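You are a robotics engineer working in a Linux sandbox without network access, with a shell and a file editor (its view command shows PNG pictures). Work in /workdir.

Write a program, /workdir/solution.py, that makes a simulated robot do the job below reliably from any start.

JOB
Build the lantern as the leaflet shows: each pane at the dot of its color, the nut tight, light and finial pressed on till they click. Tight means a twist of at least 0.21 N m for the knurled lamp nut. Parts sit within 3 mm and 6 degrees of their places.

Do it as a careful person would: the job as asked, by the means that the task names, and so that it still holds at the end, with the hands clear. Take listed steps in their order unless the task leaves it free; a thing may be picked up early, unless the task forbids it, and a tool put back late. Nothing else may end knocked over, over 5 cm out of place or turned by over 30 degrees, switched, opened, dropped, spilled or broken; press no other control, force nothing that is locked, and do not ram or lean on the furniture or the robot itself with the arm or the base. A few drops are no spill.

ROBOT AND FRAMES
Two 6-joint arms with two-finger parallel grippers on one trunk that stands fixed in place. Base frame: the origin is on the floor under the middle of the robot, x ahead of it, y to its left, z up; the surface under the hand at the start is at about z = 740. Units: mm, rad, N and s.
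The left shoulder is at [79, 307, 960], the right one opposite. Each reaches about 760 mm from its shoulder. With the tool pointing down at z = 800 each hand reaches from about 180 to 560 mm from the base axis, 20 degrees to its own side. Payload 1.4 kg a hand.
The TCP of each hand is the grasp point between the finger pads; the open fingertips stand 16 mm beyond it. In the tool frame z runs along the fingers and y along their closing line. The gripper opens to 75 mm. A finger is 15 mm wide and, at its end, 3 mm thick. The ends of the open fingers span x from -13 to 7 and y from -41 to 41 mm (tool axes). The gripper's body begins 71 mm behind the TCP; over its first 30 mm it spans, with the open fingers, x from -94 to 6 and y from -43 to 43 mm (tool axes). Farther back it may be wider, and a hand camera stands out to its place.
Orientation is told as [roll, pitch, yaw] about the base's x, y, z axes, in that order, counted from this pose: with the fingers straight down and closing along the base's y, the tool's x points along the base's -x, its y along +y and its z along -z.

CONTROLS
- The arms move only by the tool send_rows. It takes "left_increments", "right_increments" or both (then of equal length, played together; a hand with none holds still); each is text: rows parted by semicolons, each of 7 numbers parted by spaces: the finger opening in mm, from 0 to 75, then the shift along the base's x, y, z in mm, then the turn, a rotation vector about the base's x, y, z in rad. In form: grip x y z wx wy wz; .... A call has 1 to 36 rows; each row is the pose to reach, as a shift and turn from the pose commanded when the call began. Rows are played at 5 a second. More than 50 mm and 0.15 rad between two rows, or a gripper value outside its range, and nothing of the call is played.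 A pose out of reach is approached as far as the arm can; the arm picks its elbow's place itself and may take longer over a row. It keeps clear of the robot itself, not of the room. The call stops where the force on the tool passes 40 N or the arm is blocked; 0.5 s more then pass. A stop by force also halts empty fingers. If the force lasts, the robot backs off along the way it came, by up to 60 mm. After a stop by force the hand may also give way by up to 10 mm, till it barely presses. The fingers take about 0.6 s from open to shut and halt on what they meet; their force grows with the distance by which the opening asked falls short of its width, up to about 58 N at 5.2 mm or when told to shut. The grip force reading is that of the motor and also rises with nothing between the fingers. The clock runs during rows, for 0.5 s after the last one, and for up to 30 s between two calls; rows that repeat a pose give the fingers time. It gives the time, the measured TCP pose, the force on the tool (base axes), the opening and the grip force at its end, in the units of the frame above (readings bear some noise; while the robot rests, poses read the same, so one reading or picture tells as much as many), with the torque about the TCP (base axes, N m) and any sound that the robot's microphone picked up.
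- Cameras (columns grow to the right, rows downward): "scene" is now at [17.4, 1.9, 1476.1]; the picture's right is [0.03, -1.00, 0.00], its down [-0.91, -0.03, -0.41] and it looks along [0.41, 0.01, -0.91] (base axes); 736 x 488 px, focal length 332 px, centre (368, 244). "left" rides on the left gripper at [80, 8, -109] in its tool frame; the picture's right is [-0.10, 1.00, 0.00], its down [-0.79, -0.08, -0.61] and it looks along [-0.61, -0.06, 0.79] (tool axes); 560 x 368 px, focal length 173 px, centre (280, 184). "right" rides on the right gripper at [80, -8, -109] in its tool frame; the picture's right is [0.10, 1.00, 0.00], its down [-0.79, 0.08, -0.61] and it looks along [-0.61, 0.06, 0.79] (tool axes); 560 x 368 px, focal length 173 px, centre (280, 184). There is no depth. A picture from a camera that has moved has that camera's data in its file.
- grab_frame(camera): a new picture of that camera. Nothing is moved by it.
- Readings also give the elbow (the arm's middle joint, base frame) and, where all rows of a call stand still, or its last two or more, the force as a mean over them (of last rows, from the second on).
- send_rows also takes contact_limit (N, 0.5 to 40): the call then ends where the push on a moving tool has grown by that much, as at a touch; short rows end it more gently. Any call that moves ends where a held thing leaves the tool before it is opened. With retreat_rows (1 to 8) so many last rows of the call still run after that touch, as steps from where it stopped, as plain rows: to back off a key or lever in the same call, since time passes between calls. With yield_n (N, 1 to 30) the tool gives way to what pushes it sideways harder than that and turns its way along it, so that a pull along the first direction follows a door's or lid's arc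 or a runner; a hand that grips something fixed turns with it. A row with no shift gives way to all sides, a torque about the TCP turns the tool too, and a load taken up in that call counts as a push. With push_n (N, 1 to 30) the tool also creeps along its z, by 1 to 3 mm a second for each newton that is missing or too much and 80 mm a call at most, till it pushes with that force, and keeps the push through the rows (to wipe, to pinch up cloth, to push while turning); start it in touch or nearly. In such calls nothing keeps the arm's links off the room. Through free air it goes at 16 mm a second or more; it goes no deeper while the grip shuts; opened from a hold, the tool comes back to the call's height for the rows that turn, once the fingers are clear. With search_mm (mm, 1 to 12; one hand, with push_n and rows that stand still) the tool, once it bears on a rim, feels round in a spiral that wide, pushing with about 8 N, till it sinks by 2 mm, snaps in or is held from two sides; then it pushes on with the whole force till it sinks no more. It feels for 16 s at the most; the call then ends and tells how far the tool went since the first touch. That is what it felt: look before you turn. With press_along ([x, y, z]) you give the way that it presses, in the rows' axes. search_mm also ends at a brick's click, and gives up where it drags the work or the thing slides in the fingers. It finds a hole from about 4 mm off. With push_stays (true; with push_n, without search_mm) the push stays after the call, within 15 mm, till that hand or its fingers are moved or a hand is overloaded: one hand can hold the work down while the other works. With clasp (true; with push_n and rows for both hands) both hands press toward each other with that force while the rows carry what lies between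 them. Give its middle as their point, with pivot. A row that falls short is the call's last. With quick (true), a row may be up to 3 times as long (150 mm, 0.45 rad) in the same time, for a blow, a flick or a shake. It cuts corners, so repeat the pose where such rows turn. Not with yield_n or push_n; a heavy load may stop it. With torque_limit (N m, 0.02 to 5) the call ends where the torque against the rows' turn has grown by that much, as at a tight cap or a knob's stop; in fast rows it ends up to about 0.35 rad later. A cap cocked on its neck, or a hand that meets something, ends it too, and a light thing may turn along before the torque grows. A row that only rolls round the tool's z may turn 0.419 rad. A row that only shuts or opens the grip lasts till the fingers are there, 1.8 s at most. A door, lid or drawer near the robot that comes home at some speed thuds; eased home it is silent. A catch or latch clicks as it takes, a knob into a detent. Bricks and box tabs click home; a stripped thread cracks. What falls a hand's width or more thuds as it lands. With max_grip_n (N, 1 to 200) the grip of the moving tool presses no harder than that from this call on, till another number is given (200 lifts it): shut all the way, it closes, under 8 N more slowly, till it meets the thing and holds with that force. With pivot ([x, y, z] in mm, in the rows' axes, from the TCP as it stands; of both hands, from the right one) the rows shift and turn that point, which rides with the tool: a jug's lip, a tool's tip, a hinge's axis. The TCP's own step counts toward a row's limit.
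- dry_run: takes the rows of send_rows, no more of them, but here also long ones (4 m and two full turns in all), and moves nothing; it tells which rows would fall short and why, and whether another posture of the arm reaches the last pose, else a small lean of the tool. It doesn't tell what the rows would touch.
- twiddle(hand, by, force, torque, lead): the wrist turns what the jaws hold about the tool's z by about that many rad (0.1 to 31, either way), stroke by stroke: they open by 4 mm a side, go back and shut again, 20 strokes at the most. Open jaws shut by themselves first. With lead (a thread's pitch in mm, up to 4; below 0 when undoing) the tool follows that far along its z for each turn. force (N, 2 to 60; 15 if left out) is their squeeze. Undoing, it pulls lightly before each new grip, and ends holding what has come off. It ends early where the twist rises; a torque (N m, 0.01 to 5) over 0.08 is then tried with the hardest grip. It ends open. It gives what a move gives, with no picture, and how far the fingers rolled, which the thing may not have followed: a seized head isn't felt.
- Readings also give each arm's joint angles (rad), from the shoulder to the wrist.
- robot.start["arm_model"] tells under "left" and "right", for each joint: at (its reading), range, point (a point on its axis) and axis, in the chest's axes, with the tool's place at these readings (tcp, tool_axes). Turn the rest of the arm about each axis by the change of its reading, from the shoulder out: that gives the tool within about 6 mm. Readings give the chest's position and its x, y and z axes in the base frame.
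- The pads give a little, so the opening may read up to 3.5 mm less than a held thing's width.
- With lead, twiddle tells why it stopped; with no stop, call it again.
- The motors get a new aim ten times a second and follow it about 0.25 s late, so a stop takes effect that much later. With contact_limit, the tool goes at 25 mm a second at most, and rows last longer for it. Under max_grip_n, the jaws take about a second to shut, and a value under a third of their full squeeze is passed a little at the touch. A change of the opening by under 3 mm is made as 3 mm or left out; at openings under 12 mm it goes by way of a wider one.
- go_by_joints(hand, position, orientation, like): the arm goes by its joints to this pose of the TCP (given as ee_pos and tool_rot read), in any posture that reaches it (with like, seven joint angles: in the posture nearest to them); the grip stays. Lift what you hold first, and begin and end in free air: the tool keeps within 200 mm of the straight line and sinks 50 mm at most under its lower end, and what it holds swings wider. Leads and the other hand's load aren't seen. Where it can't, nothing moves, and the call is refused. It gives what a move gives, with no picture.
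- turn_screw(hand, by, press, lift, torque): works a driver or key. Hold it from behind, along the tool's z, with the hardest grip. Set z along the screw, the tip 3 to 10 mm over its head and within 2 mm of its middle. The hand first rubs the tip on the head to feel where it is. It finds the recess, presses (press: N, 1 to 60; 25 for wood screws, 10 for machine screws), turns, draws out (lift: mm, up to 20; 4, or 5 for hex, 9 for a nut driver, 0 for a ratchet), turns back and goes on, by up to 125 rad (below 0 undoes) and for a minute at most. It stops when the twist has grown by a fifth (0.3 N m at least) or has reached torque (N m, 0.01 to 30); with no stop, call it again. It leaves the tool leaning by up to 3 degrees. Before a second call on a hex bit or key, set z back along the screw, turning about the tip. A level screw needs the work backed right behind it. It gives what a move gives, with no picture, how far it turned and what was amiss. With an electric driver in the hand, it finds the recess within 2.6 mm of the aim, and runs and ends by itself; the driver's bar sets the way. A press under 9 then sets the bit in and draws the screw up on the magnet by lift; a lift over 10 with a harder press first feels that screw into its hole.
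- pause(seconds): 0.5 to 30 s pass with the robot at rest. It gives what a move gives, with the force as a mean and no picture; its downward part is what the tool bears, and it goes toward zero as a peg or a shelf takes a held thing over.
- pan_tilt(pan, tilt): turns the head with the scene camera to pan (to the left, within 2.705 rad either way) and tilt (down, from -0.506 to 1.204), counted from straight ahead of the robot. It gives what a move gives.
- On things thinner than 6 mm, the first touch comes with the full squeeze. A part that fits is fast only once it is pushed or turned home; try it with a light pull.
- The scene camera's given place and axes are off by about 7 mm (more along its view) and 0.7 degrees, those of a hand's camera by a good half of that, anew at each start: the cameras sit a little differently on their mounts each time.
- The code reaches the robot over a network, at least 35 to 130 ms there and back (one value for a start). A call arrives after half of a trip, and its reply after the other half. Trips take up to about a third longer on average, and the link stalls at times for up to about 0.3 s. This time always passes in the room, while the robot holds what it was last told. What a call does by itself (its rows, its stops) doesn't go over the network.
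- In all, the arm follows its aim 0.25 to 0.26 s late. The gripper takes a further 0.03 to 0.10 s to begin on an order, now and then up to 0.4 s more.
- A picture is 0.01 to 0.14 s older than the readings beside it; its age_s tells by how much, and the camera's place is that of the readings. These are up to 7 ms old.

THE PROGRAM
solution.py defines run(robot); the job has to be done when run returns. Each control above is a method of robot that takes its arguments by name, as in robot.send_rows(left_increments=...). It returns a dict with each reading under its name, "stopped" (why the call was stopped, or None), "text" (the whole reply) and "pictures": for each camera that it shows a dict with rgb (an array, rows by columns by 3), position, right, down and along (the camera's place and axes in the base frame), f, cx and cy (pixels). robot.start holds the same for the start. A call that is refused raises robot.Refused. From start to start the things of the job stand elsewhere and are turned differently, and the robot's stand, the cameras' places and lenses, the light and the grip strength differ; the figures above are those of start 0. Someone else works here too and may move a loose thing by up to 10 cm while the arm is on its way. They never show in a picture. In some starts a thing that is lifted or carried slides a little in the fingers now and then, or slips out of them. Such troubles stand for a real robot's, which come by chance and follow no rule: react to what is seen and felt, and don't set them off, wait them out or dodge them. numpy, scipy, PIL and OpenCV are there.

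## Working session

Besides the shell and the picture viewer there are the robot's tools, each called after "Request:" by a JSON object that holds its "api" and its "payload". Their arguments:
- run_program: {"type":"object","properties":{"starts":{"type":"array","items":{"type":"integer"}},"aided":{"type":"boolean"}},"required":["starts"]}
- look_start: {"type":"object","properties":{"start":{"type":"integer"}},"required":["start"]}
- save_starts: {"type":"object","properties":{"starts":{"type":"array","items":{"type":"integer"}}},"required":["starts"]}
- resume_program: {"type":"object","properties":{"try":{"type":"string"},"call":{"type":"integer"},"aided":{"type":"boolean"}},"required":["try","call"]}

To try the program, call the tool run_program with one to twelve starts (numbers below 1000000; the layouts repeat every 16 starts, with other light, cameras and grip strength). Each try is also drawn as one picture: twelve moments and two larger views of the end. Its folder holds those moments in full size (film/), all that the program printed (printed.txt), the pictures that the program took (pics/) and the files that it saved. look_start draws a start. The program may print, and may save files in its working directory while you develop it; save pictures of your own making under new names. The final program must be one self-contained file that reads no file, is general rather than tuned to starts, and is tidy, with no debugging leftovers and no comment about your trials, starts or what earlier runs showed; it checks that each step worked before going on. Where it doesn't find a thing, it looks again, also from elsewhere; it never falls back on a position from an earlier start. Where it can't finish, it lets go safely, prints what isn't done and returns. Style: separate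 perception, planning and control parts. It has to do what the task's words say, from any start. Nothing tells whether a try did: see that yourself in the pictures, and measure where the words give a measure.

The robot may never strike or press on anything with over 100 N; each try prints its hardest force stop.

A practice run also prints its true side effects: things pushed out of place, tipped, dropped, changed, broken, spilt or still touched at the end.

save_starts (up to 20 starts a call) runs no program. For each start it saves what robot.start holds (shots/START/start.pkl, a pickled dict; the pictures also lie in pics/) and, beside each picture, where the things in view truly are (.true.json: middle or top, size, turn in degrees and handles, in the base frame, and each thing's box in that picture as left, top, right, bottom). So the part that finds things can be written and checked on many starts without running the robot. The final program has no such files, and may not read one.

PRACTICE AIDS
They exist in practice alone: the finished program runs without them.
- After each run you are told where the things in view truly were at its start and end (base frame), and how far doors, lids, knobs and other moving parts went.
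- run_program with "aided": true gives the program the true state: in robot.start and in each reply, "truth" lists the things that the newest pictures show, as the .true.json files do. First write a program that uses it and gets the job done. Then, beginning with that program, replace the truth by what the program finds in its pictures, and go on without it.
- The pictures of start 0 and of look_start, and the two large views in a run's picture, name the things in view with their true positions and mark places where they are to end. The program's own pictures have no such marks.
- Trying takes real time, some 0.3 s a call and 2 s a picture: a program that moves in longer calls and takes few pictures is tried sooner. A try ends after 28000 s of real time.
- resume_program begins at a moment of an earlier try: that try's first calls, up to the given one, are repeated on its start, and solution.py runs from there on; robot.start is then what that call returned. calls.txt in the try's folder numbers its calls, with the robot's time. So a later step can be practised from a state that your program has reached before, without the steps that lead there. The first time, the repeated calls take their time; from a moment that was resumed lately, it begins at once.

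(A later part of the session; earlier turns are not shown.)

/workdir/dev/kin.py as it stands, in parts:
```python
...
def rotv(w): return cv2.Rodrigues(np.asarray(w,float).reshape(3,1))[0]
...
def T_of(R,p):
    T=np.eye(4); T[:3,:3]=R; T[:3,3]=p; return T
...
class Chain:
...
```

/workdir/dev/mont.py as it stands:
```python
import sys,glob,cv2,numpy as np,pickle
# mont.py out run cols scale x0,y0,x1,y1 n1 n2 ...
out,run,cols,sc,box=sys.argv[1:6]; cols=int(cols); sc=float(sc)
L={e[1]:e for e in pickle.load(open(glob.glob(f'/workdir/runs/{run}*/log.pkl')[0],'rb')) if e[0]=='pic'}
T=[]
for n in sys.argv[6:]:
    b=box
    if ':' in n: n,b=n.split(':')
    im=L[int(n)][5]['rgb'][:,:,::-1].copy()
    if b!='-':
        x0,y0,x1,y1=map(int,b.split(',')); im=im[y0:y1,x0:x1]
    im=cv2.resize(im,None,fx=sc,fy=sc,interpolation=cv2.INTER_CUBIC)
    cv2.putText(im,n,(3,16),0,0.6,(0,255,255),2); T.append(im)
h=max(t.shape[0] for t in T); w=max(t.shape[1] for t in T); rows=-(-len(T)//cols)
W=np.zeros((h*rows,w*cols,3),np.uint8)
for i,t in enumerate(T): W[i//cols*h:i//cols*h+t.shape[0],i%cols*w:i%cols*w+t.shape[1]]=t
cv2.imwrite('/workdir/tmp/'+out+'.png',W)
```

View /workdir/start0/pics/000_scene.png

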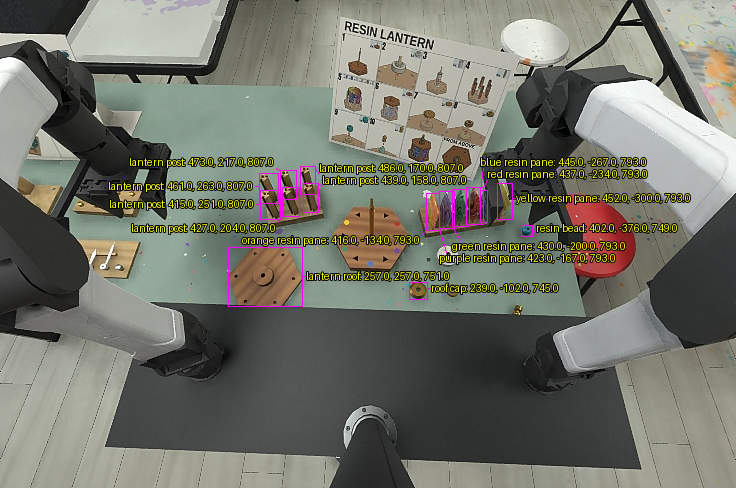

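View /workdir/tmp/leaf.png

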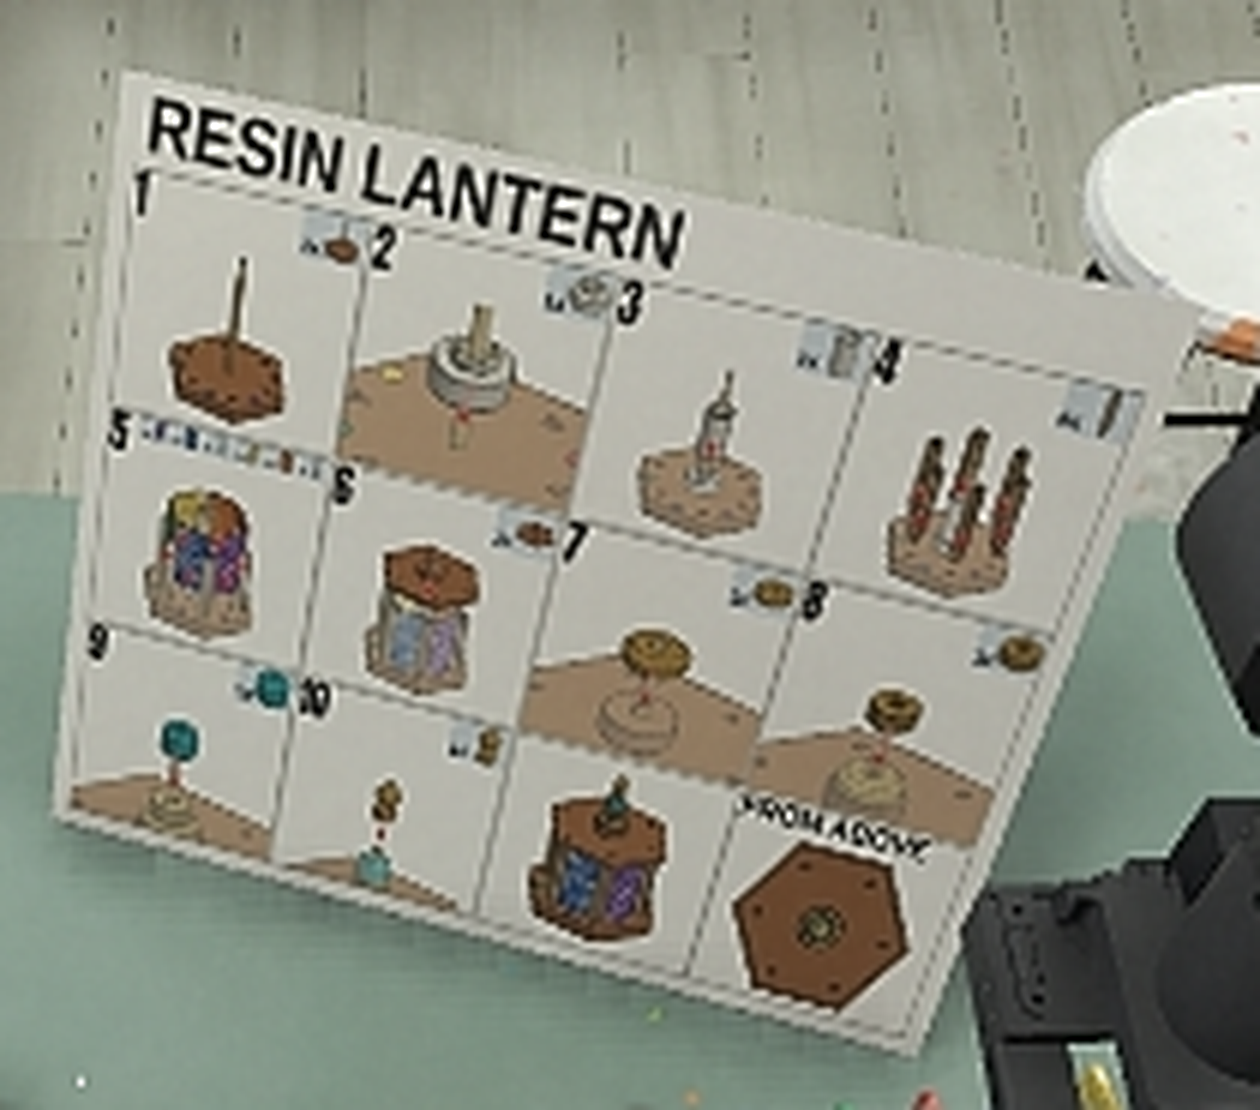

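```bash
cd /workdir; cat tmp/cal1.py; cat tmp/cal3.py; cat tmp/fing.py; ls shots/5 shots/5/pics; python3 -c "
import json,glob
for f in glob.glob('shots/5/pics/*scene*.true.json'): 
    d=json.load(open(f))
    for t in (d if isinstance(d,list) else d.get('things',d)): print(t)
"
```

```text
import sys,pickle,time; sys.path.insert(0,'dev')
exec(open('dev/p1_geom.py').read()); exec(open('dev/p3_vision.py').read())
np.set_printoptions(precision=3,suppress=True,linewidth=200)
def mkbase(R=92,t=20,rs=66,ts=7.5,rd=71,dd=6.5,rod=5,hs=138,r2=3):
    s=Shape(); s.prism(regular_polygon(R,6,30*DEG),-t,0,6)
    for k in range(6):
        a=(30+60*k)*DEG
        s.loop(at_height(regular_polygon(ts,3,a+math.pi,heading(a)*rs),0),3)
        s.circle(heading(60*k*DEG)*rd,dd)
    s.lathe([(rod,0),(rod,hs),(r2,hs),(r2,192-t)],5,rims=False)
    return s
def draw(view,items,sc=2,box=None):
    im=cv2.resize(view.rgb[:,:,::-1].clip(0,255).astype(np.uint8),None,fx=sc,fy=sc,interpolation=cv2.INTER_CUBIC)
    for sh,T in items:
        P,_=view.edges(sh,T)
        for p in view.pixels(apply(T,P)): cv2.circle(im,tuple(int(round(v)) for v in (p+0.5)*sc-0.5),1,(255,0,255),-1)
    return im if box is None else im[box[1]*sc:box[3]*sc,box[0]*sc:box[2]*sc]
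def gripmask():
    s=Shape(); s.solid(np.array([[x,y,z] for x in(-94,18) for y in(-68,68) for z in(-60,-110)],float))
    s.solid(np.array([[x,y,z] for x in(-74,-10) for y in(-34,34) for z in(-100,-200)],float))
    for sg in(-1,1): s.solid(np.array([[x,sg*y,18] for x in(-15,9) for y in(32,46)]+[[x,sg*y,-60] for x in(-70,20) for y in(32,68)],float))
    return s
MOUNT={'left':frame([80,8,-109],nearest_rotation(np.array([[-.1,1,0],[-.79,-.08,-.61],[-.61,-.06,.79]]).T)),'right':frame([80,-8,-109],nearest_rotation(np.array([[.1,1,0],[-.79,.08,-.61],[-.61,.06,.79]]).T))}
GM=gripmask()
def locate(view,base,B):
    T0=inverse(view.pose)@B
    P,Tg=view.edges(base,T0)
    g=np.arange(-9,9.1,0.5)*DEG
    H=np.array([frame(turn=(a,b,c))@T0 for a in g for b in g for c in(-.05,0,.05)])
    sc=view.match(P[::2],Tg[::2],H); T1=H[sc.argmax()]
    f=fit_edges([(view,base,[])],lambda x:[nudged(T1,x)],[10,10,10,.1,.1,.1],reaches=(5,4,3,2,1.5,1.2))
    return nudged(T1,f.values),f
if __name__=='__main__':
    base=mkbase(); out={}
    for s,by in((5,10),(1,-40),(14,60),(8,None)):
        L=[e for e in pickle.load(open(f'runs/004_start{s}/log.pkl','rb')) if e[0]=='pic']
        if by is None:
            import rig; b=rig.backproject(pickle.load(open('shots/8/start.pkl','rb'))['pictures']['scene'],366,243,760); print(b); B=upright(b)
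        else: B=upright([415,by,760])
        ims=[];res=[];t=time.time()
        for e in L:
            v=View(e[5]); v.blockers=[(GM,inverse(MOUNT[e[2]]),1)]
            T,f=locate(v,base,B); res.append((e[1],e[2],T,f.support[0],f.covariance))
            if len(ims)<6: ims.append(draw(v,[(base,T)],2,(100,0,460,220)))
        print(s,time.time()-t,np.round([r[3] for r in res],2))
        out[s]=res
        if s==5: cv2.imwrite('tmp/a.png',np.vstack([np.hstack(ims[i:i+2]) for i in(0,2,4)]))
    pickle.dump(out,open('tmp/cal1.pkl','wb'))
exec(open('tmp/cal1.py').read().split("if __name__")[0]); exec(open('dev/geo.py').read())
import kin
from scipy.optimize import least_squares
for h in('left','right'):
    M=[]
    for s in range(16):
        st=pickle.load(open(f'shots/{s}/start.pkl','rb')); M.append(inverse(kin.pose(st,h))@View(st['pictures'][h]).told)
    MOUNT[h]=frame(np.mean([m[:3,3] for m in M],0),nearest_rotation(np.mean([m[:3,:3] for m in M],0)))
    print(h,MOUNT[h][:3,3],rotation_vector(MOUNT[h]).round(5).tolist(),np.std([m[:3,3] for m in M],0))
D=pickle.load(open('tmp/cal2.pkl','rb'))
BY={5:10,1:-40,14:60,8:55}
def axes(ch,q):
    Tm=np.eye(4); ax=[];pt=[]
    for i in range(6):
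        ax.append(Tm[:3,:3]@ch.ax[i]); pt.append(apply(Tm,ch.pt[i])); R=rotation(ch.ax[i]*(q[i]-ch.at[i])); Tm=Tm@frame(ch.pt[i]-R@ch.pt[i],R)
    return np.array(ax),np.array(pt)
ALL={}
for s in (5,14,8,1):
    st=pickle.load(open(f'shots/{s}/start.pkl','rb'))
    log=pickle.load(open(f'runs/004_start{s}/log.pkl','rb'))
    for h in('left','right'):
        ch=kin.Chain(st,h); E=[e for e in D[s] if e[1]==h]; mount=MOUNT[h]
        rows=[]
        for e in E:
            q,_=ch.ik(e[3]@inverse(mount),np.array(e[2][h+'_joint angles'])[[0,1,3,4,5,6]])
            mv=[m for m in log if m[0]=='move' and m[1]<e[0] and m[2]==h]
            qr,_=ch.ik(kin.pose(mv[-1][4],h),q); qc,_=ch.ik(mv[-1][3],q); qp,_=ch.ik(mv[-2][3],q)
            T,J=ch.fk(q,True); ax,pt=axes(ch,q)
            ms=[(1,(pt[1]+pt[2])/2,1.4),(2,(pt[2]+pt[3])/2,1.0),(3,(pt[3]+pt[4])/2,0.45),(4,pt[5],0.4),(5,apply(T,[-40,0,-95]),0.7)]
            tau=np.array([sum(ax[i]@np.cross(p-pt[i],[0,0,-9.81e-3*m]) for l,p,m in ms if l>=i) for i in range(6)])
            Tm=e[4].copy(); Tm[:3,3]*=95/92
            rows.append(dict(n=e[0],q=q,dq=q-qr,dirn=np.tanh((qc-qp)/0.01),err=q-qc,tau=tau,T=Tm))
        ALL[s,h]=(ch,mount,rows,upright([415,BY[s],762]))
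pickle.dump(ALL,open('tmp/cal3.pkl','wb'))
for (s,h),(ch,mount,rows,B0) in ALL.items():
    if s not in(5,14): continue
    def res(x,use):
        r=[]
        for w in rows:
            C=ch.fk(w['q']+x[:6]+x[18:24]*w['tau']*use[0]+x[24:30]*w['dirn']*use[1]+x[30:36]*np.tanh(w['tau']/0.03)*use[2]+x[36]*w['dq']*use[3])@mount@frame(x[6:9],x[9:12]); B=nudged(B0,x[12:18])
            d=difference(w['T'],inverse(C)@B); r.append(np.r_[d[:3],d[3:]*200])
        return np.array(r)
    print(s,h,'moving',np.abs([w['dq'] for w in rows]).mean(0)*1000)
    for use in[(1,0,0,0),(1,1,0,0),(1,0,1,0),(1,0,0,1),(1,1,1,1)]:
        sd=np.r_[[.05]*6,[4]*3,[.01]*3,[20,20,20,.02,.02,.02],[.05]*6,[.01]*12,1]
        f=least_squares(lambda x:np.r_[res(x,use).ravel()/0.4,x/sd],np.zeros(len(sd)),loss='soft_l1',x_scale=sd,max_nfev=15)
        r=res(f.x,use); x=f.x
        print('  ',use,'rms',np.sqrt((r**2).mean(0)).round(2),'tilt',(x[15:17]/DEG).round(2),'flex',(x[19:24]/DEG).round(2),*[(x[a:b]/DEG).round(2) for u,(a,b) in zip(use[1:3],[(24,30),(30,36)]) if u],x[36].round(2))
exec(open('dev/p1_geom.py').read()); exec(open('dev/p3_vision.py').read()); exec(open('dev/geo.py').read())
MOUNT={'left':frame([80,7.7,-108.6],[-0.49664,-0.54734,1.6017]),'right':frame([80,-7.7,-108.6],[-0.53356,-0.48354,1.41522])}
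ZO=[16,8,0,-10,-25,-40,-53]; ZI=[14,0,-15,-30]
def fingers(gap,P,h):
    s=Shape(); m=1 if h=='left' else -1
    for sg,p in((-m,P[:14]),(m,P[14:])):
        xa,xb,zt=p[:3]; yo=p[3:10]; xi=p[10:14]
        O=np.array([[xa+xb*(z-16)/70,sg*(gap/2+y),z] for y,z in zip(yo,ZO)])
        for a,b,n in zip(O,O[1:],(4,4,4,5,5,5)):
            t=(np.arange(n)[:,None]+.5)/n; s._edge(a+t*(b-a),np.tile(unit(b-a),(n,1)))
        s._edge(np.array([[xa,sg*(gap/2+y),16] for y in(.8,1.2,1.6)]),np.tile([0,1.,0],(3,1)))
        if gap>35:
            I=np.array([[x,sg*(gap/2+max(0,-z)*0.04),z] for x,z in zip(xi,ZI)])
            for a,b in zip(I,I[1:]):
                n=6;t=(np.arange(n)[:,None]+.5)/n; s._edge(a+t*(b-a),np.tile(unit(b-a),(n,1)))
    return s
G=[]
for s in range(16):
    st=pickle.load(open(f'shots/{s}/start.pkl','rb'))
    for h in MOUNT:
        obs=[(View(st['pictures'][h]),75)]
        if s in(1,5,8,14): obs+=[(View(e[5]),75) for e in list(e for e in pics(f'004_start{s}').values() if e[2]==h)[:30:10]]
        if s==5 and h=='right': obs+=[(View(e[5]),e[4]['right_finger_gap']) for n,e in pics('003_start5').items() if n in(56,58,60)]*4
        G.append([s,h,obs,np.zeros(6)])
p=np.array([5.5,0,16, 2.2,3.7,5.1,6.8,13,19.4,24.2, -8.7,-20,-32.7,-44.]*2); sd=np.array([2.2,2.2,4]+[.004]*3)
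def cam(g,x): return inverse(MOUNT[g[1]]@frame(x[:3],x[3:]))
for it,reach in enumerate([4,3,3,2,2,2,2,2,2,2,1.5,1.5,1.5,1.5,1.5,1.5]):
    if it in(0,3,6):
      for g in G:
        sh=fingers(75,p,g[1]); H=np.array([[a,b,c,0,0,0] for a in np.arange(-8,8.1,.7) for b in np.arange(-8,8.1,.7) for c in np.arange(-8,8.1,2)])
        T0=cam(g,np.zeros(6)); Ts=np.tile(T0,(len(H),1,1)); Ts[:,:3,3]-=H[:,:3]
        g[3]=H[g[2][0][0].match(sh.points,sh.tangents,Ts).argmax()]
    Hs=np.eye(len(p))/5**2; gs=np.zeros(len(p)); K=[]; al=[]
    for g in G:
        A=np.diag(1/sd**2); b=-g[3]/sd**2; Bm=np.zeros((6,len(p)))
        for v,gap in g[2]:
            sh=fingers(gap,p,g[1]); T=cam(g,g[3]); loc=apply(T,sh.points); px=v.pixels(loc); n=v.normals(loc,sh.tangents@T[:3,:3].T)
            off,cl=v.find_edges(px,n,reach); w=cl/(1+(off/(0.4*reach))**2)**2/0.5**2; al.append(off)
            Jp=np.column_stack([((v.pixels(apply(cam(g,g[3]+d),sh.points))-px)*n).sum(1)/1e-4 for d in np.eye(6)*1e-4])
            Js=np.column_stack([((v.pixels(apply(T,fingers(gap,p+d,g[1]).points))-px)*n).sum(1)/1e-4 for d in np.eye(len(p))*1e-4])
            A+=Jp.T@(Jp*w[:,None]); b+=Jp.T@(w*off); Bm+=Jp.T@(Js*w[:,None]); Hs+=Js.T@(Js*w[:,None]); gs+=Js.T@(w*off)
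        A=np.linalg.inv(A); Hs-=Bm.T@A@Bm; gs-=Bm.T@A@b; K.append((A,Bm,b))
    d=np.linalg.solve(Hs,gs); p=p+d
    for g,k in zip(G,K): g[3]=g[3]+k[0]@(k[2]-k[1]@d)
    m=np.mean([g[3] for g in G],0)
    if it>14: print(np.round([np.median(np.abs(a)) for a in al],2));print(it,np.median(np.abs(np.concatenate(al))).round(3),p.round(1))
X=np.array([g[3] for g in G]); print(X.mean(0),X.std(0))
for g in G:
    if g[0] in(5,14,8,1): print(g[0],g[1],g[3][:3].round(1),(g[3][3:]/DEG).round(2))
sheet('a',[draw(v,[(fingers(gap,p,g[1]),cam(g,g[3]))],3,(140,145,420,255)) for g,(v,gap) in [(G[0],G[0][2][0]),(G[7],G[7][2][0]),(G[11],G[11][2][-1]),(G[11],G[11][2][-3])]],2)
shots/5:
pics
start.pkl

shots/5/pics:
000_left.json
000_left.png
000_left.true.json
000_right.json
000_right.png
000_right.true.json
000_scene.json
000_scene.png
000_scene.true.json
{'name': 'diffuser tube', 'centre': [574.0, -101.0, 770.0], 'size': [38.0, 38.0, 60.0], 'yaw': -59.0, 'tilt': 0, 'foot_top_z': [740.0, 800.0], 'box': [401, 175, 419, 202]}
{'name': 'lantern post', 'centre': [541.0, 192.0, 807.0], 'size': [19.0, 22.0, 120.0], 'yaw': -88.0, 'tilt': 0, 'foot_top_z': [747.0, 867.0], 'box': [277, 168, 293, 201]}
{'name': 'lantern post', 'centre': [543.0, 144.0, 807.0], 'size': [19.0, 22.0, 120.0], 'yaw': -88.0, 'tilt': 0, 'foot_top_z': [747.0, 867.0], 'box': [299, 168, 313, 201]}
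{'name': 'lantern post', 'centre': [545.0, 96.0, 807.0], 'size': [19.0, 22.0, 120.0], 'yaw': -88.0, 'tilt': 0, 'foot_top_z': [747.0, 867.0], 'box': [321, 168, 333, 201]}
{'name': 'lantern post', 'centre': [588.0, 194.0, 807.0], 'size': [19.0, 22.0, 120.0], 'yaw': -88.0, 'tilt': 0, 'foot_top_z': [747.0, 867.0], 'box': [279, 152, 295, 186]}
{'name': 'lantern post', 'centre': [590.0, 146.0, 807.0], 'size': [19.0, 22.0, 120.0], 'yaw': -88.0, 'tilt': 0, 'foot_top_z': [747.0, 867.0], 'box': [300, 152, 314, 185]}
{'name': 'lantern post', 'centre': [592.0, 98.0, 807.0], 'size': [19.0, 22.0, 120.0], 'yaw': -88.0, 'tilt': 0, 'foot_top_z': [747.0, 867.0], 'box': [322, 152, 333, 184]}
{'name': 'red resin pane', 'centre': [520.0, -265.0, 793.0], 'size': [57.0, 4.0, 95.0], 'yaw': 4.0, 'tilt': 0, 'foot_top_z': [746.0, 841.0], 'box': [476, 180, 491, 220]}
{'name': 'orange resin pane', 'centre': [514.0, -163.0, 793.0], 'size': [57.0, 4.0, 95.0], 'yaw': 4.0, 'tilt': 0, 'foot_top_z': [746.0, 841.0], 'box': [434, 181, 445, 221]}
{'name': 'yellow resin pane', 'centre': [525.0, -333.0, 793.0], 'size': [57.0, 4.0, 95.0], 'yaw': 4.0, 'tilt': 0, 'foot_top_z': [746.0, 841.0], 'box': [505, 179, 522, 219]}
{'name': 'green resin pane', 'centre': [518.0, -231.0, 793.0], 'size': [57.0, 4.0, 95.0], 'yaw': 4.0, 'tilt': 0, 'foot_top_z': [746.0, 841.0], 'box': [462, 180, 476, 220]}
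{'name': 'blue resin pane', 'centre': [523.0, -299.0, 793.0], 'size': [57.0, 4.0, 95.0], 'yaw': 4.0, 'tilt': 0, 'foot_top_z': [746.0, 841.0], 'box': [490, 180, 507, 219]}
{'name': 'purple resin pane', 'centre': [516.0, -197.0, 793.0], 'size': [57.0, 4.0, 95.0], 'yaw': 4.0, 'tilt': 0, 'foot_top_z': [746.0, 841.0], 'box': [448, 181, 460, 221]}
{'name': 'lantern roof', 'centre': [342.0, 292.0, 751.0], 'size': [176.0, 152.0, 22.0], 'yaw': 21.0, 'tilt': 0, 'foot_top_z': [740.0, 762.0], 'box': [197, 242, 273, 312]}
{'name': 'roof cap', 'centre': [282.0, -360.0, 745.0], 'size': [40.0, 40.0, 10.0], 'yaw': -90.0, 'tilt': 0, 'foot_top_z': [740.0, 750.0], 'box': [524, 299, 544, 318]}
{'name': 'resin bead', 'centre': [291.0, -141.0, 749.0], 'size': [24.0, 24.0, 18.0], 'yaw': -10.0, 'tilt': 0, 'foot_top_z': [740.0, 758.0], 'box': [426, 295, 438, 308]}
```

```bash
cd /workdir; python3 -c "
import pickle,numpy as np
np.set_printoptions(precision=0,suppress=True)
for e in pickle.load(open('runs/003_start5/log.pkl','rb')):
    if e[0]=='pic': print(e[1],e[2],e[3],np.array(e[5]['position']),np.round(e[5]['along'],2).tolist())
" | head -60; ls runs/003_start5; cat runs/003_start5/printed.txt | tail -5
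```

```text
2 right start [ 220. -350. 1011.] [0.61, -0.08, -0.79]
4 right cap top [ 255. -361.  895.] [0.6, -0.1, -0.79]
6 right cap side [ 172. -340.  862.] [0.83, -0.16, -0.53]
8 right fin top [ 268. -270.  897.] [0.54, 0.16, -0.83]
10 right fin side [ 171. -288.  865.] [0.81, 0.21, -0.55]
12 right bead top [ 296. -156.  899.] [0.42, 0.35, -0.84]
14 right bead side [ 209. -216.  865.] [0.66, 0.51, -0.55]
16 right nut top [272. -10. 898.] [0.26, 0.48, -0.84]
18 right nut side [213. -98. 864.] [0.41, 0.73, -0.55]
20 right x [ 247. -173.  948.] [0.49, 0.47, -0.74]
22 right light side [ 340. -191.  886.] [0.64, 0.36, -0.68]
24 right light top [ 398. -164.  936.] [0.47, 0.27, -0.84]
26 right x [ 310. -185.  991.] [0.62, 0.39, -0.69]
28 right panes [ 357. -259.  993.] [0.73, 0.12, -0.67]
30 right panes [ 349. -260.  924.] [0.82, 0.12, -0.56]
32 right panes top [ 435. -256.  990.] [0.68, 0.09, -0.73]
34 right tube [ 434. -175.  982.] [0.71, 0.32, -0.62]
36 right tube [ 446. -167.  926.] [0.72, 0.33, -0.61]
38 right x [ 399. -184. 1042.] [0.84, 0.38, -0.39]
40 right leaflet [ 457.  -83. 1021.] [0.98, 0.16, -0.15]
41 scene leaflet [  23.    2. 1481.] [0.48, 0.01, -0.88]
43 right leaflet [ 456. -160. 1018.] [0.99, -0.02, -0.15]
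45 right x [ 314. -209. 1073.] [0.76, 0.36, -0.54]
47 right rod [ 326. -103. 1058.] [0.58, 0.55, -0.6]
48 scene rod [  23.    2. 1481.] [0.48, 0.01, -0.88]
50 right rod [ 298. -129. 1014.] [0.61, 0.56, -0.55]
52 right base [ 287. -134.  952.] [0.48, 0.47, -0.74]
54 right base [ 294. -123.  935.] [0.37, 0.4, -0.84]
56 right shut [ 245. -271. 1072.] [0.51, 0.16, -0.84]
58 right g20 [ 245. -272. 1073.] [0.51, 0.16, -0.84]
60 right g40 [ 246. -272. 1073.] [0.51, 0.16, -0.84]
62 left roof [301. 303. 970.] [0.6, -0.08, -0.79]
64 left roof [227. 303. 875.] [0.83, -0.09, -0.55]
66 left posts [292. 260. 994.] [0.82, -0.23, -0.52]
68 left posts [373. 238. 966.] [0.85, -0.25, -0.47]
70 left posts [374. 238. 908.] [0.85, -0.25, -0.47]
72 left posts [383. 237. 983.] [0.82, -0.24, -0.53]
74 left x [ 316.  237. 1033.] [0.8, -0.29, -0.53]
76 left base [274. 162. 994.] [0.57, -0.47, -0.67]
78 left base [282. 142. 932.] [0.5, -0.45, -0.74]
80 left x [ 242.  240. 1051.] [0.67, -0.31, -0.67]
83 left gripper [ 282.  265. 1019.] [0.12, -0.98, -0.14]
84 right gripper L [ 266. -137. 1046.] [0.55, 0.56, -0.62]
85 scene both [  23.    2. 1481.] [0.48, 0.01, -0.88]
calls.txt
film
film.png
log.pkl
pics
printed.txt
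solution.py
pic 80 left x
pic 83 left gripper
pic 84 right gripper L
pic 85 scene both
t1 1798360643.6278932 112.56307029724121 64.2
```

```bash
cd /workdir; python3 dev/mont.py a 003_start5 3 3 190,60,370,200 4 6 8 10 12 14 16 18 22 24 34 36; python3 dev/mont.py b 003_start5 2 2 80,20,480,260 66 68 70 72 62 64
```

```text
(no output)
```

View /workdir/tmp/a.png

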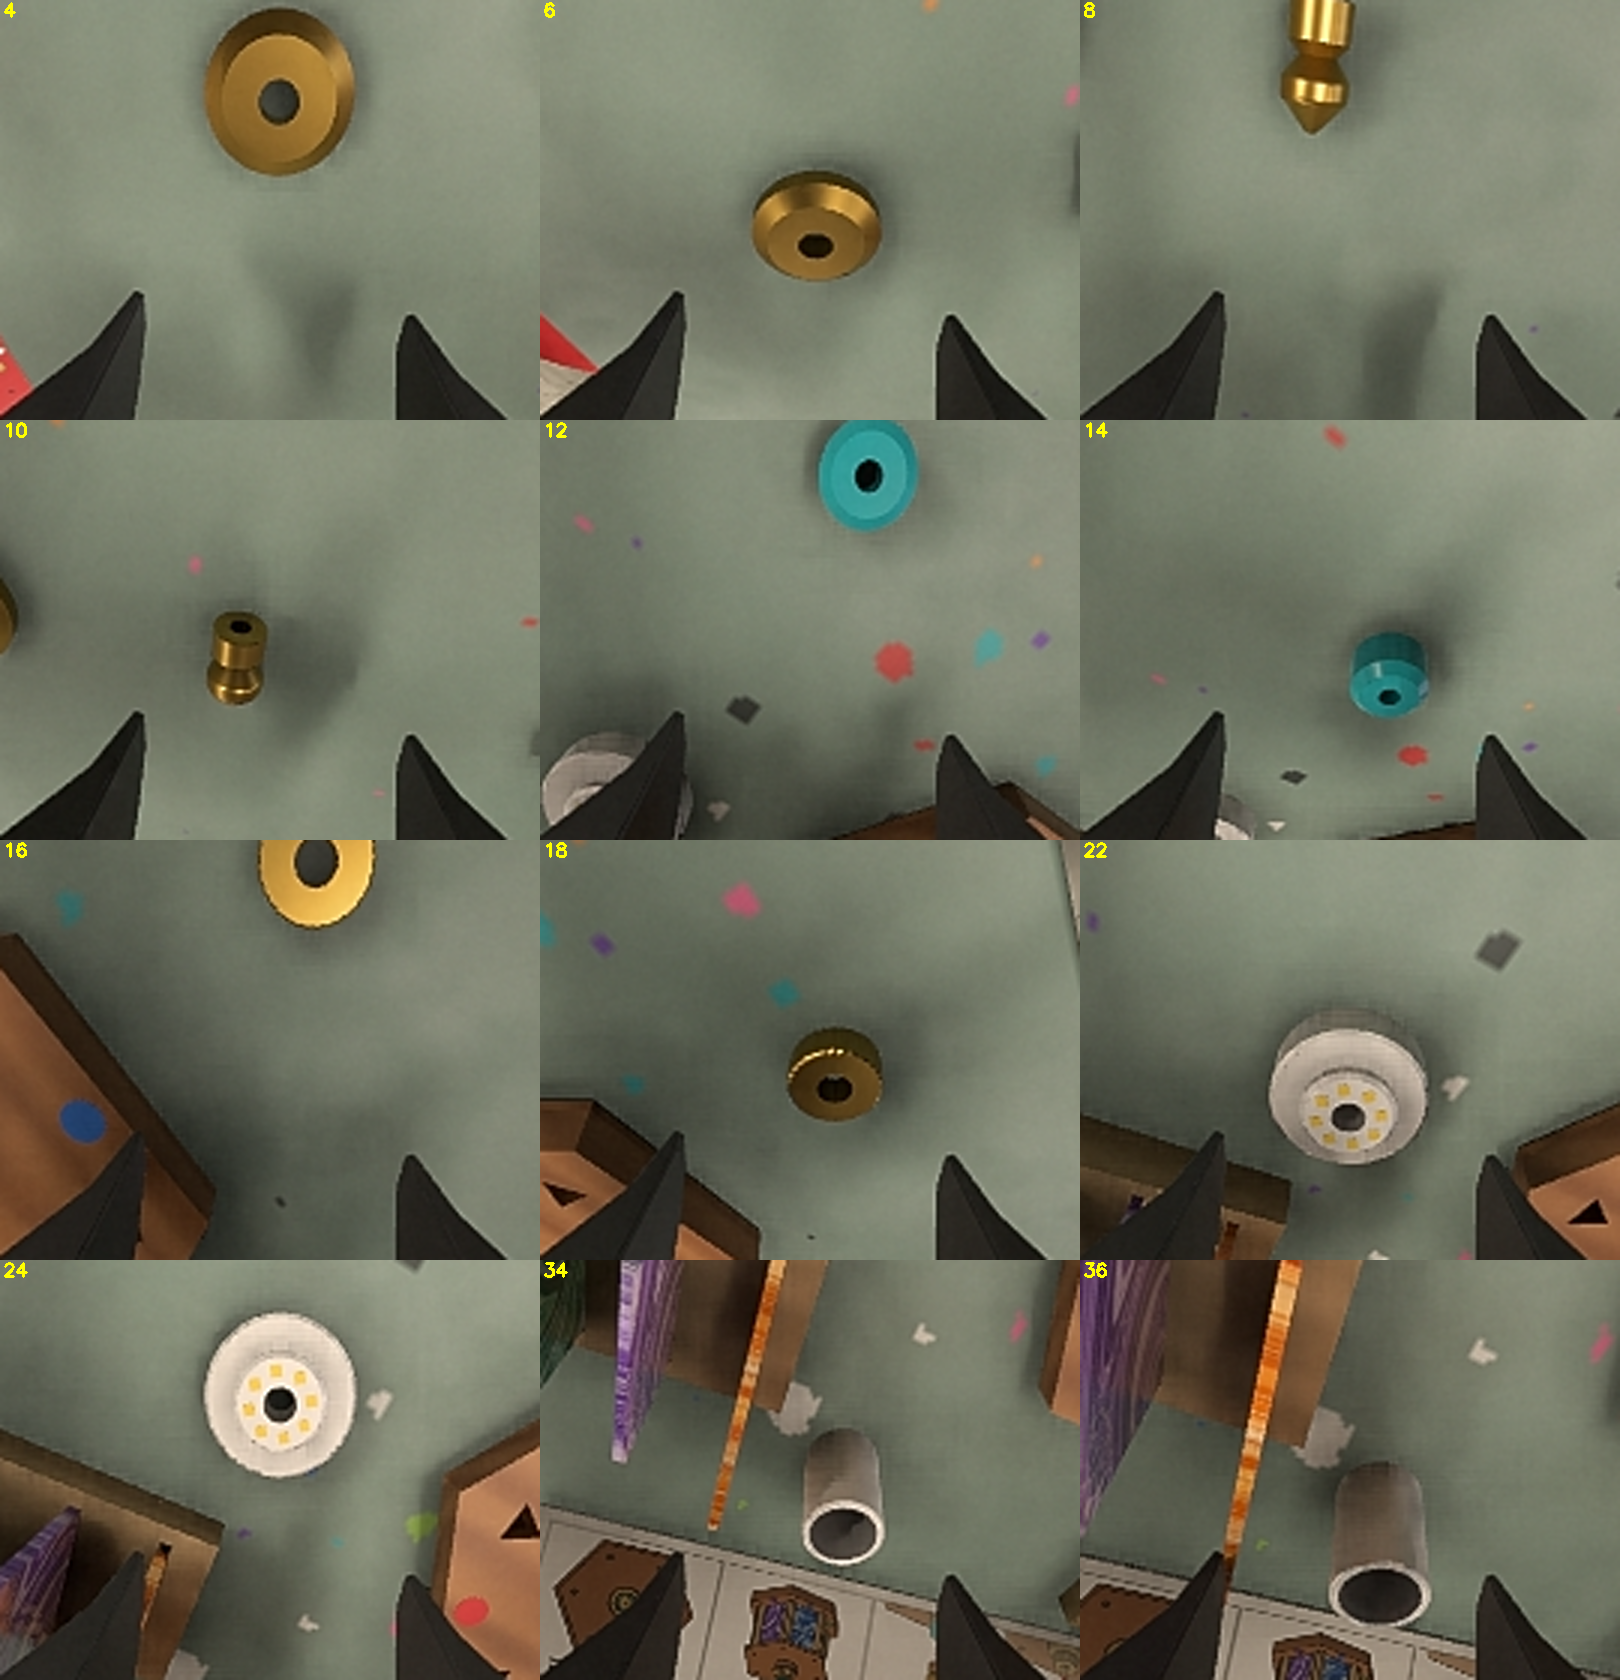

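View /workdir/tmp/b.png

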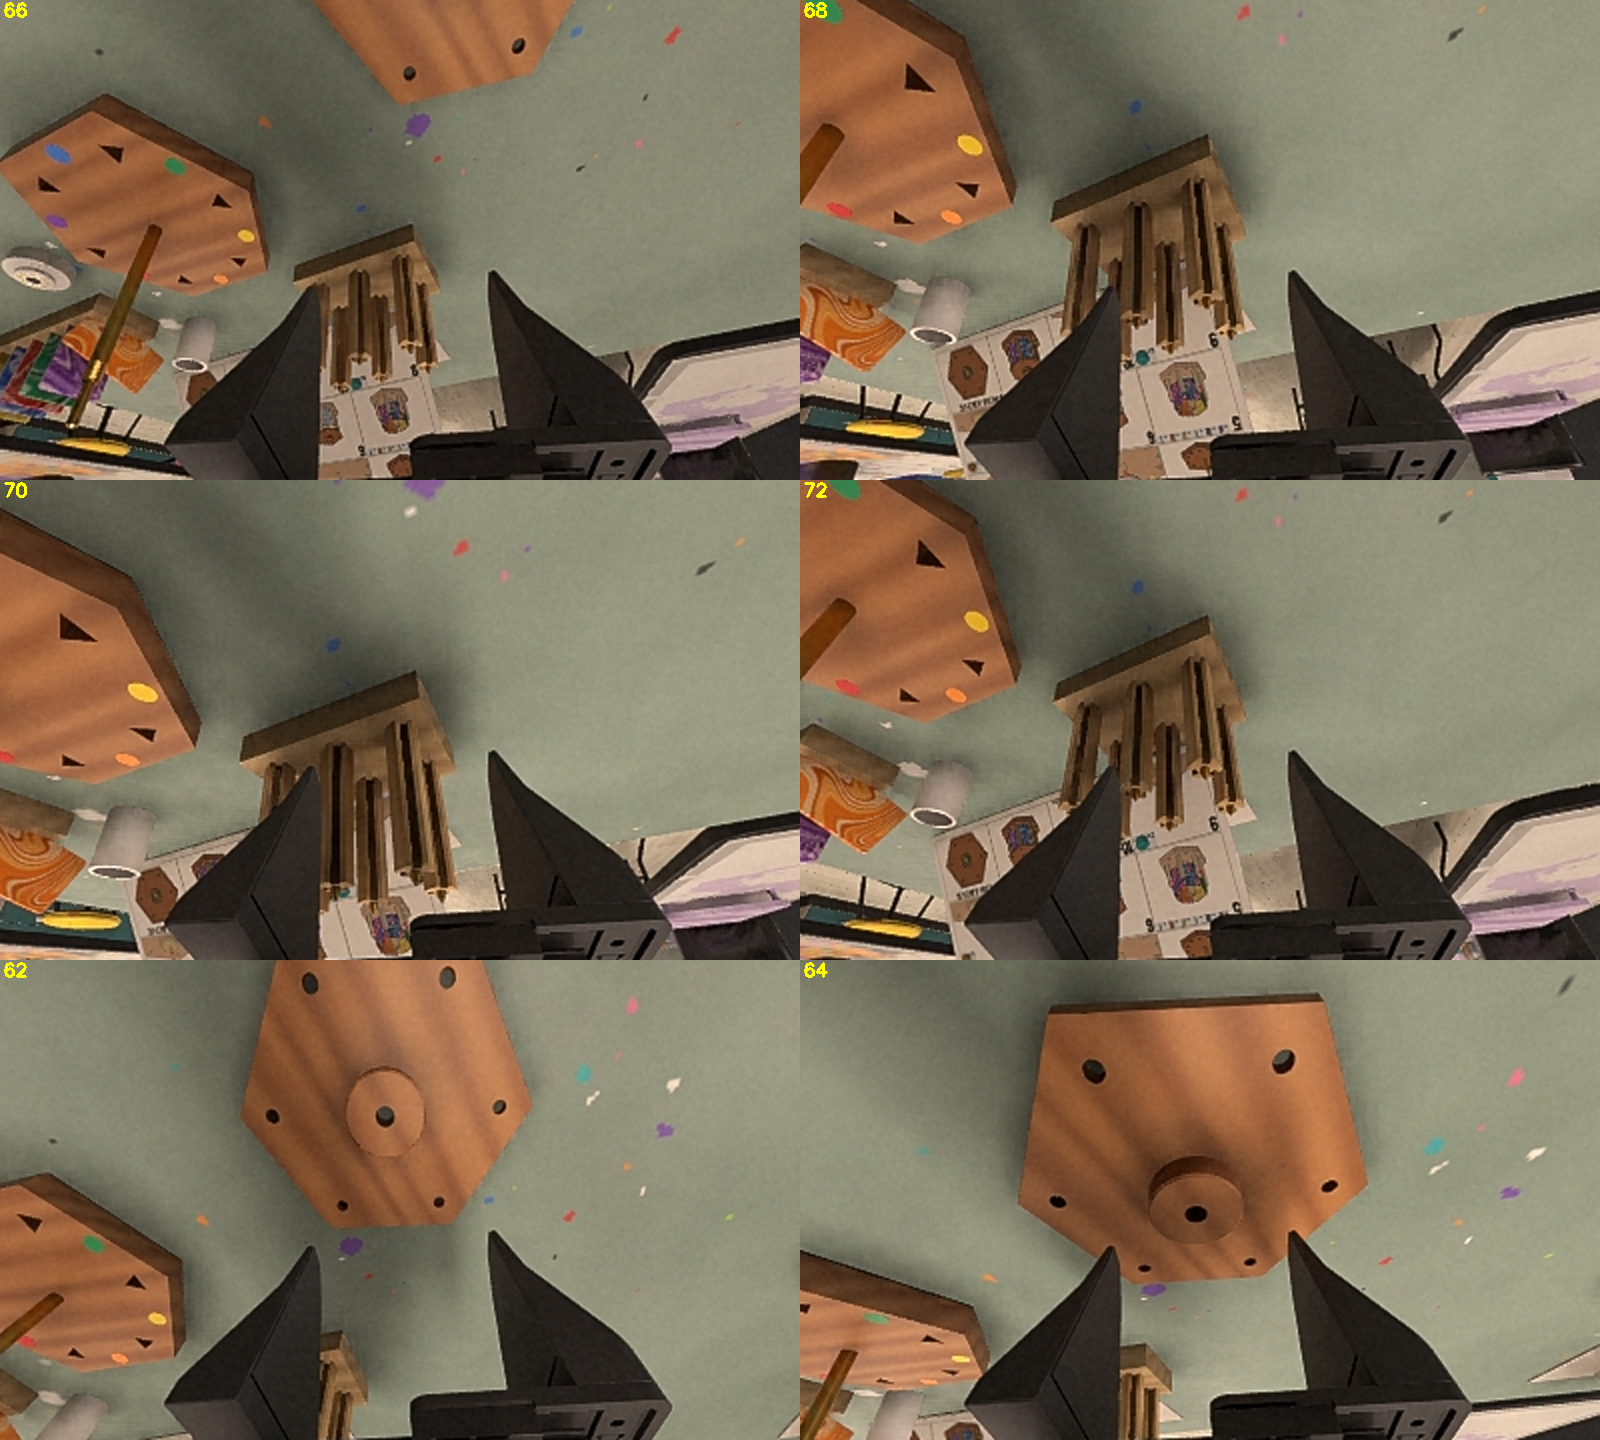

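```bash
cd /workdir; cat > tmp/k1.py <<'E'
import sys; sys.path.insert(0,'dev')
from kin import *; import pickle
np.set_printoptions(precision=4,suppress=True,linewidth=200)
for s in (0,5):
  st=pickle.load(open(f'shots/{s}/start.pkl','rb'))
  for h in('left','right'):
    ch=Chain(st,h)
    if s==0 and h=='left': print(st['arm_model'][h]); 
    q=np.zeros(6); T=np.eye(4); print(s,h,st['chest position'])
    for i in range(6):
        print('  ',T[:3,:3]@ch.ax[i],(T[:3,:3]@ch.pt[i]+T[:3,3]).round(1),ch.rng[i])
        R=rotv(ch.ax[i]*(q[i]-ch.at[i])); T=T@T_of(R,ch.pt[i]-R@ch.pt[i])
    print((T@ch.T0)[:3].round(3).tolist())
E
python3 tmp/k1.py; python3 dev/mont.py a 004_start0 3 1 - $(python3 -c "
import pickle
print(*[e[1] for e in pickle.load(open('runs/004_start0/log.pkl','rb')) if e[0]=='pic' and e[2]=='left'][:12])")
```

```text
{'at': [-0.38362, 0.09704, 0.0, 1.69524, 1.35856, 1.57813, -0.3735], 'range': [[-2.58309, 3.01942], [-1.53589, 2.05949], [0.0, 0.0], [0.03491, 3.05433], [-1.53589, 1.53589], [0.03491, 3.10669], [-2.05949, 2.05949]], 'point': [[60.0, 300.0, -40.9], [78.6, 307.5, 0.0], [78.6, 307.5, 0.0], [102.3, 317.0, 262.8], [336.1, 411.4, 267.5], [372.1, 426.0, 193.1], [335.1, 411.3, 158.2]], 'axis': [[0.0, 0.0, -1.0], [-0.3743, 0.9273, 0.0], [0.0, 0.0, 0.0], [-0.3743, 0.9273, 0.0], [-0.3743, 0.9273, 0.0], [0.9273, 0.3743, -0.0094], [0.0114, -0.0033, 0.9999]], 'slides': [False, False, False, False, False, False, False], 'tcp': [289.6, 411.3, 27.7], 'tool_axes': [[-0.9999, -0.0102, 0.0114], [-0.0101, 0.9999, 0.0034], [-0.0114, 0.0033, -0.9999]]}
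0 left [0.2, 0.2, 960.1]
   [ 0.  0. -1.] [ 60.2 300.2 919.2] [-2.5831  3.0194]
   [-0.  1.  0.] [ 80.3 300.2 960.1] [-1.5359  2.0595]
   [-0.  1.  0.] [  80.2  300.1 1224.1] [0.0349 3.0543]
   [-0.  1. -0.] [  20.2  300.2 1469.1] [-1.5359  1.5359]
   [-1.     -0.      0.0002] [ -19.3  300.2 1543.1] [0.0349 3.1067]
   [0. 1. 0.] [  20.2  264.9 1543.1] [-2.0595  2.0595]
[[1.0, 0.0, -0.0, 64.188], [-0.0, -0.0, -1.0, 133.935], [-0.0, 1.0, -0.0, 1543.081]]
0 right [0.2, 0.2, 960.1]
   [0. 0. 1.] [  60.2 -299.8  919.2] [-2.5831  3.0194]
   [0. 1. 0.] [  80.2 -299.8  960.1] [-1.5359  2.0595]
   [ 0.  1. -0.] [  80.2 -299.8 1224.1] [0.0349 3.0543]
   [ 0.  1. -0.] [  20.1 -299.8 1469.1] [-1.5359  1.5359]
   [ 1. -0.  0.] [ -19.4 -299.8 1543.1] [0.0349 3.1067]
   [0. 1. 0.] [  20.2 -264.5 1543.1] [-2.0595  2.0595]
[[1.0, 0.0, 0.0, 64.206], [-0.0, 0.0, 1.0, -133.412], [0.0, -1.0, 0.0, 1543.11]]
5 left [-0.1, 0.0, 960.0]
   [ 0.  0. -1.] [ 59.9 300.  919.1] [-2.5831  3.0194]
   [0.0001 1.     0.    ] [ 79.9 300.  960. ] [-1.5359  2.0595]
   [ 0.0001  1.     -0.    ] [  80.  300. 1224.] [0.0349 3.0543]
   [ 0.0001  1.     -0.    ] [  19.9  299.9 1469. ] [-1.5359  1.5359]
   [-1.      0.0001  0.    ] [ -19.6  300.  1543. ] [0.0349 3.1067]
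   [ 0.  1. -0.] [  19.9  264.7 1543. ] [-2.0595  2.0595]
[[1.0, -0.0, -0.0, 63.947], [-0.0, 0.0, -1.0, 133.735], [0.0, 1.0, 0.0, 1542.973]]
5 right [-0.1, 0.0, 960.0]
   [0. 0. 1.] [  59.9 -300.   919.1] [-2.5831  3.0194]
   [-0.0001  1.      0.    ] [  79.9 -300.   960. ] [-1.5359  2.0595]
   [-0.0001  1.     -0.    ] [  79.9 -300.  1224. ] [0.0349 3.0543]
   [-0.0001  1.      0.    ] [  19.9 -299.9 1469.1] [-1.5359  1.5359]
   [1.     0.0001 0.    ] [ -19.6 -300.  1543.1] [0.0349 3.1067]
   [-0.      1.     -0.0001] [  19.9 -264.7 1543. ] [-2.0595  2.0595]
[[1.0, 0.0, -0.0, 63.911], [0.0, -0.0, 1.0, -133.73], [0.0, -1.0, -0.0, 1542.999]]
```

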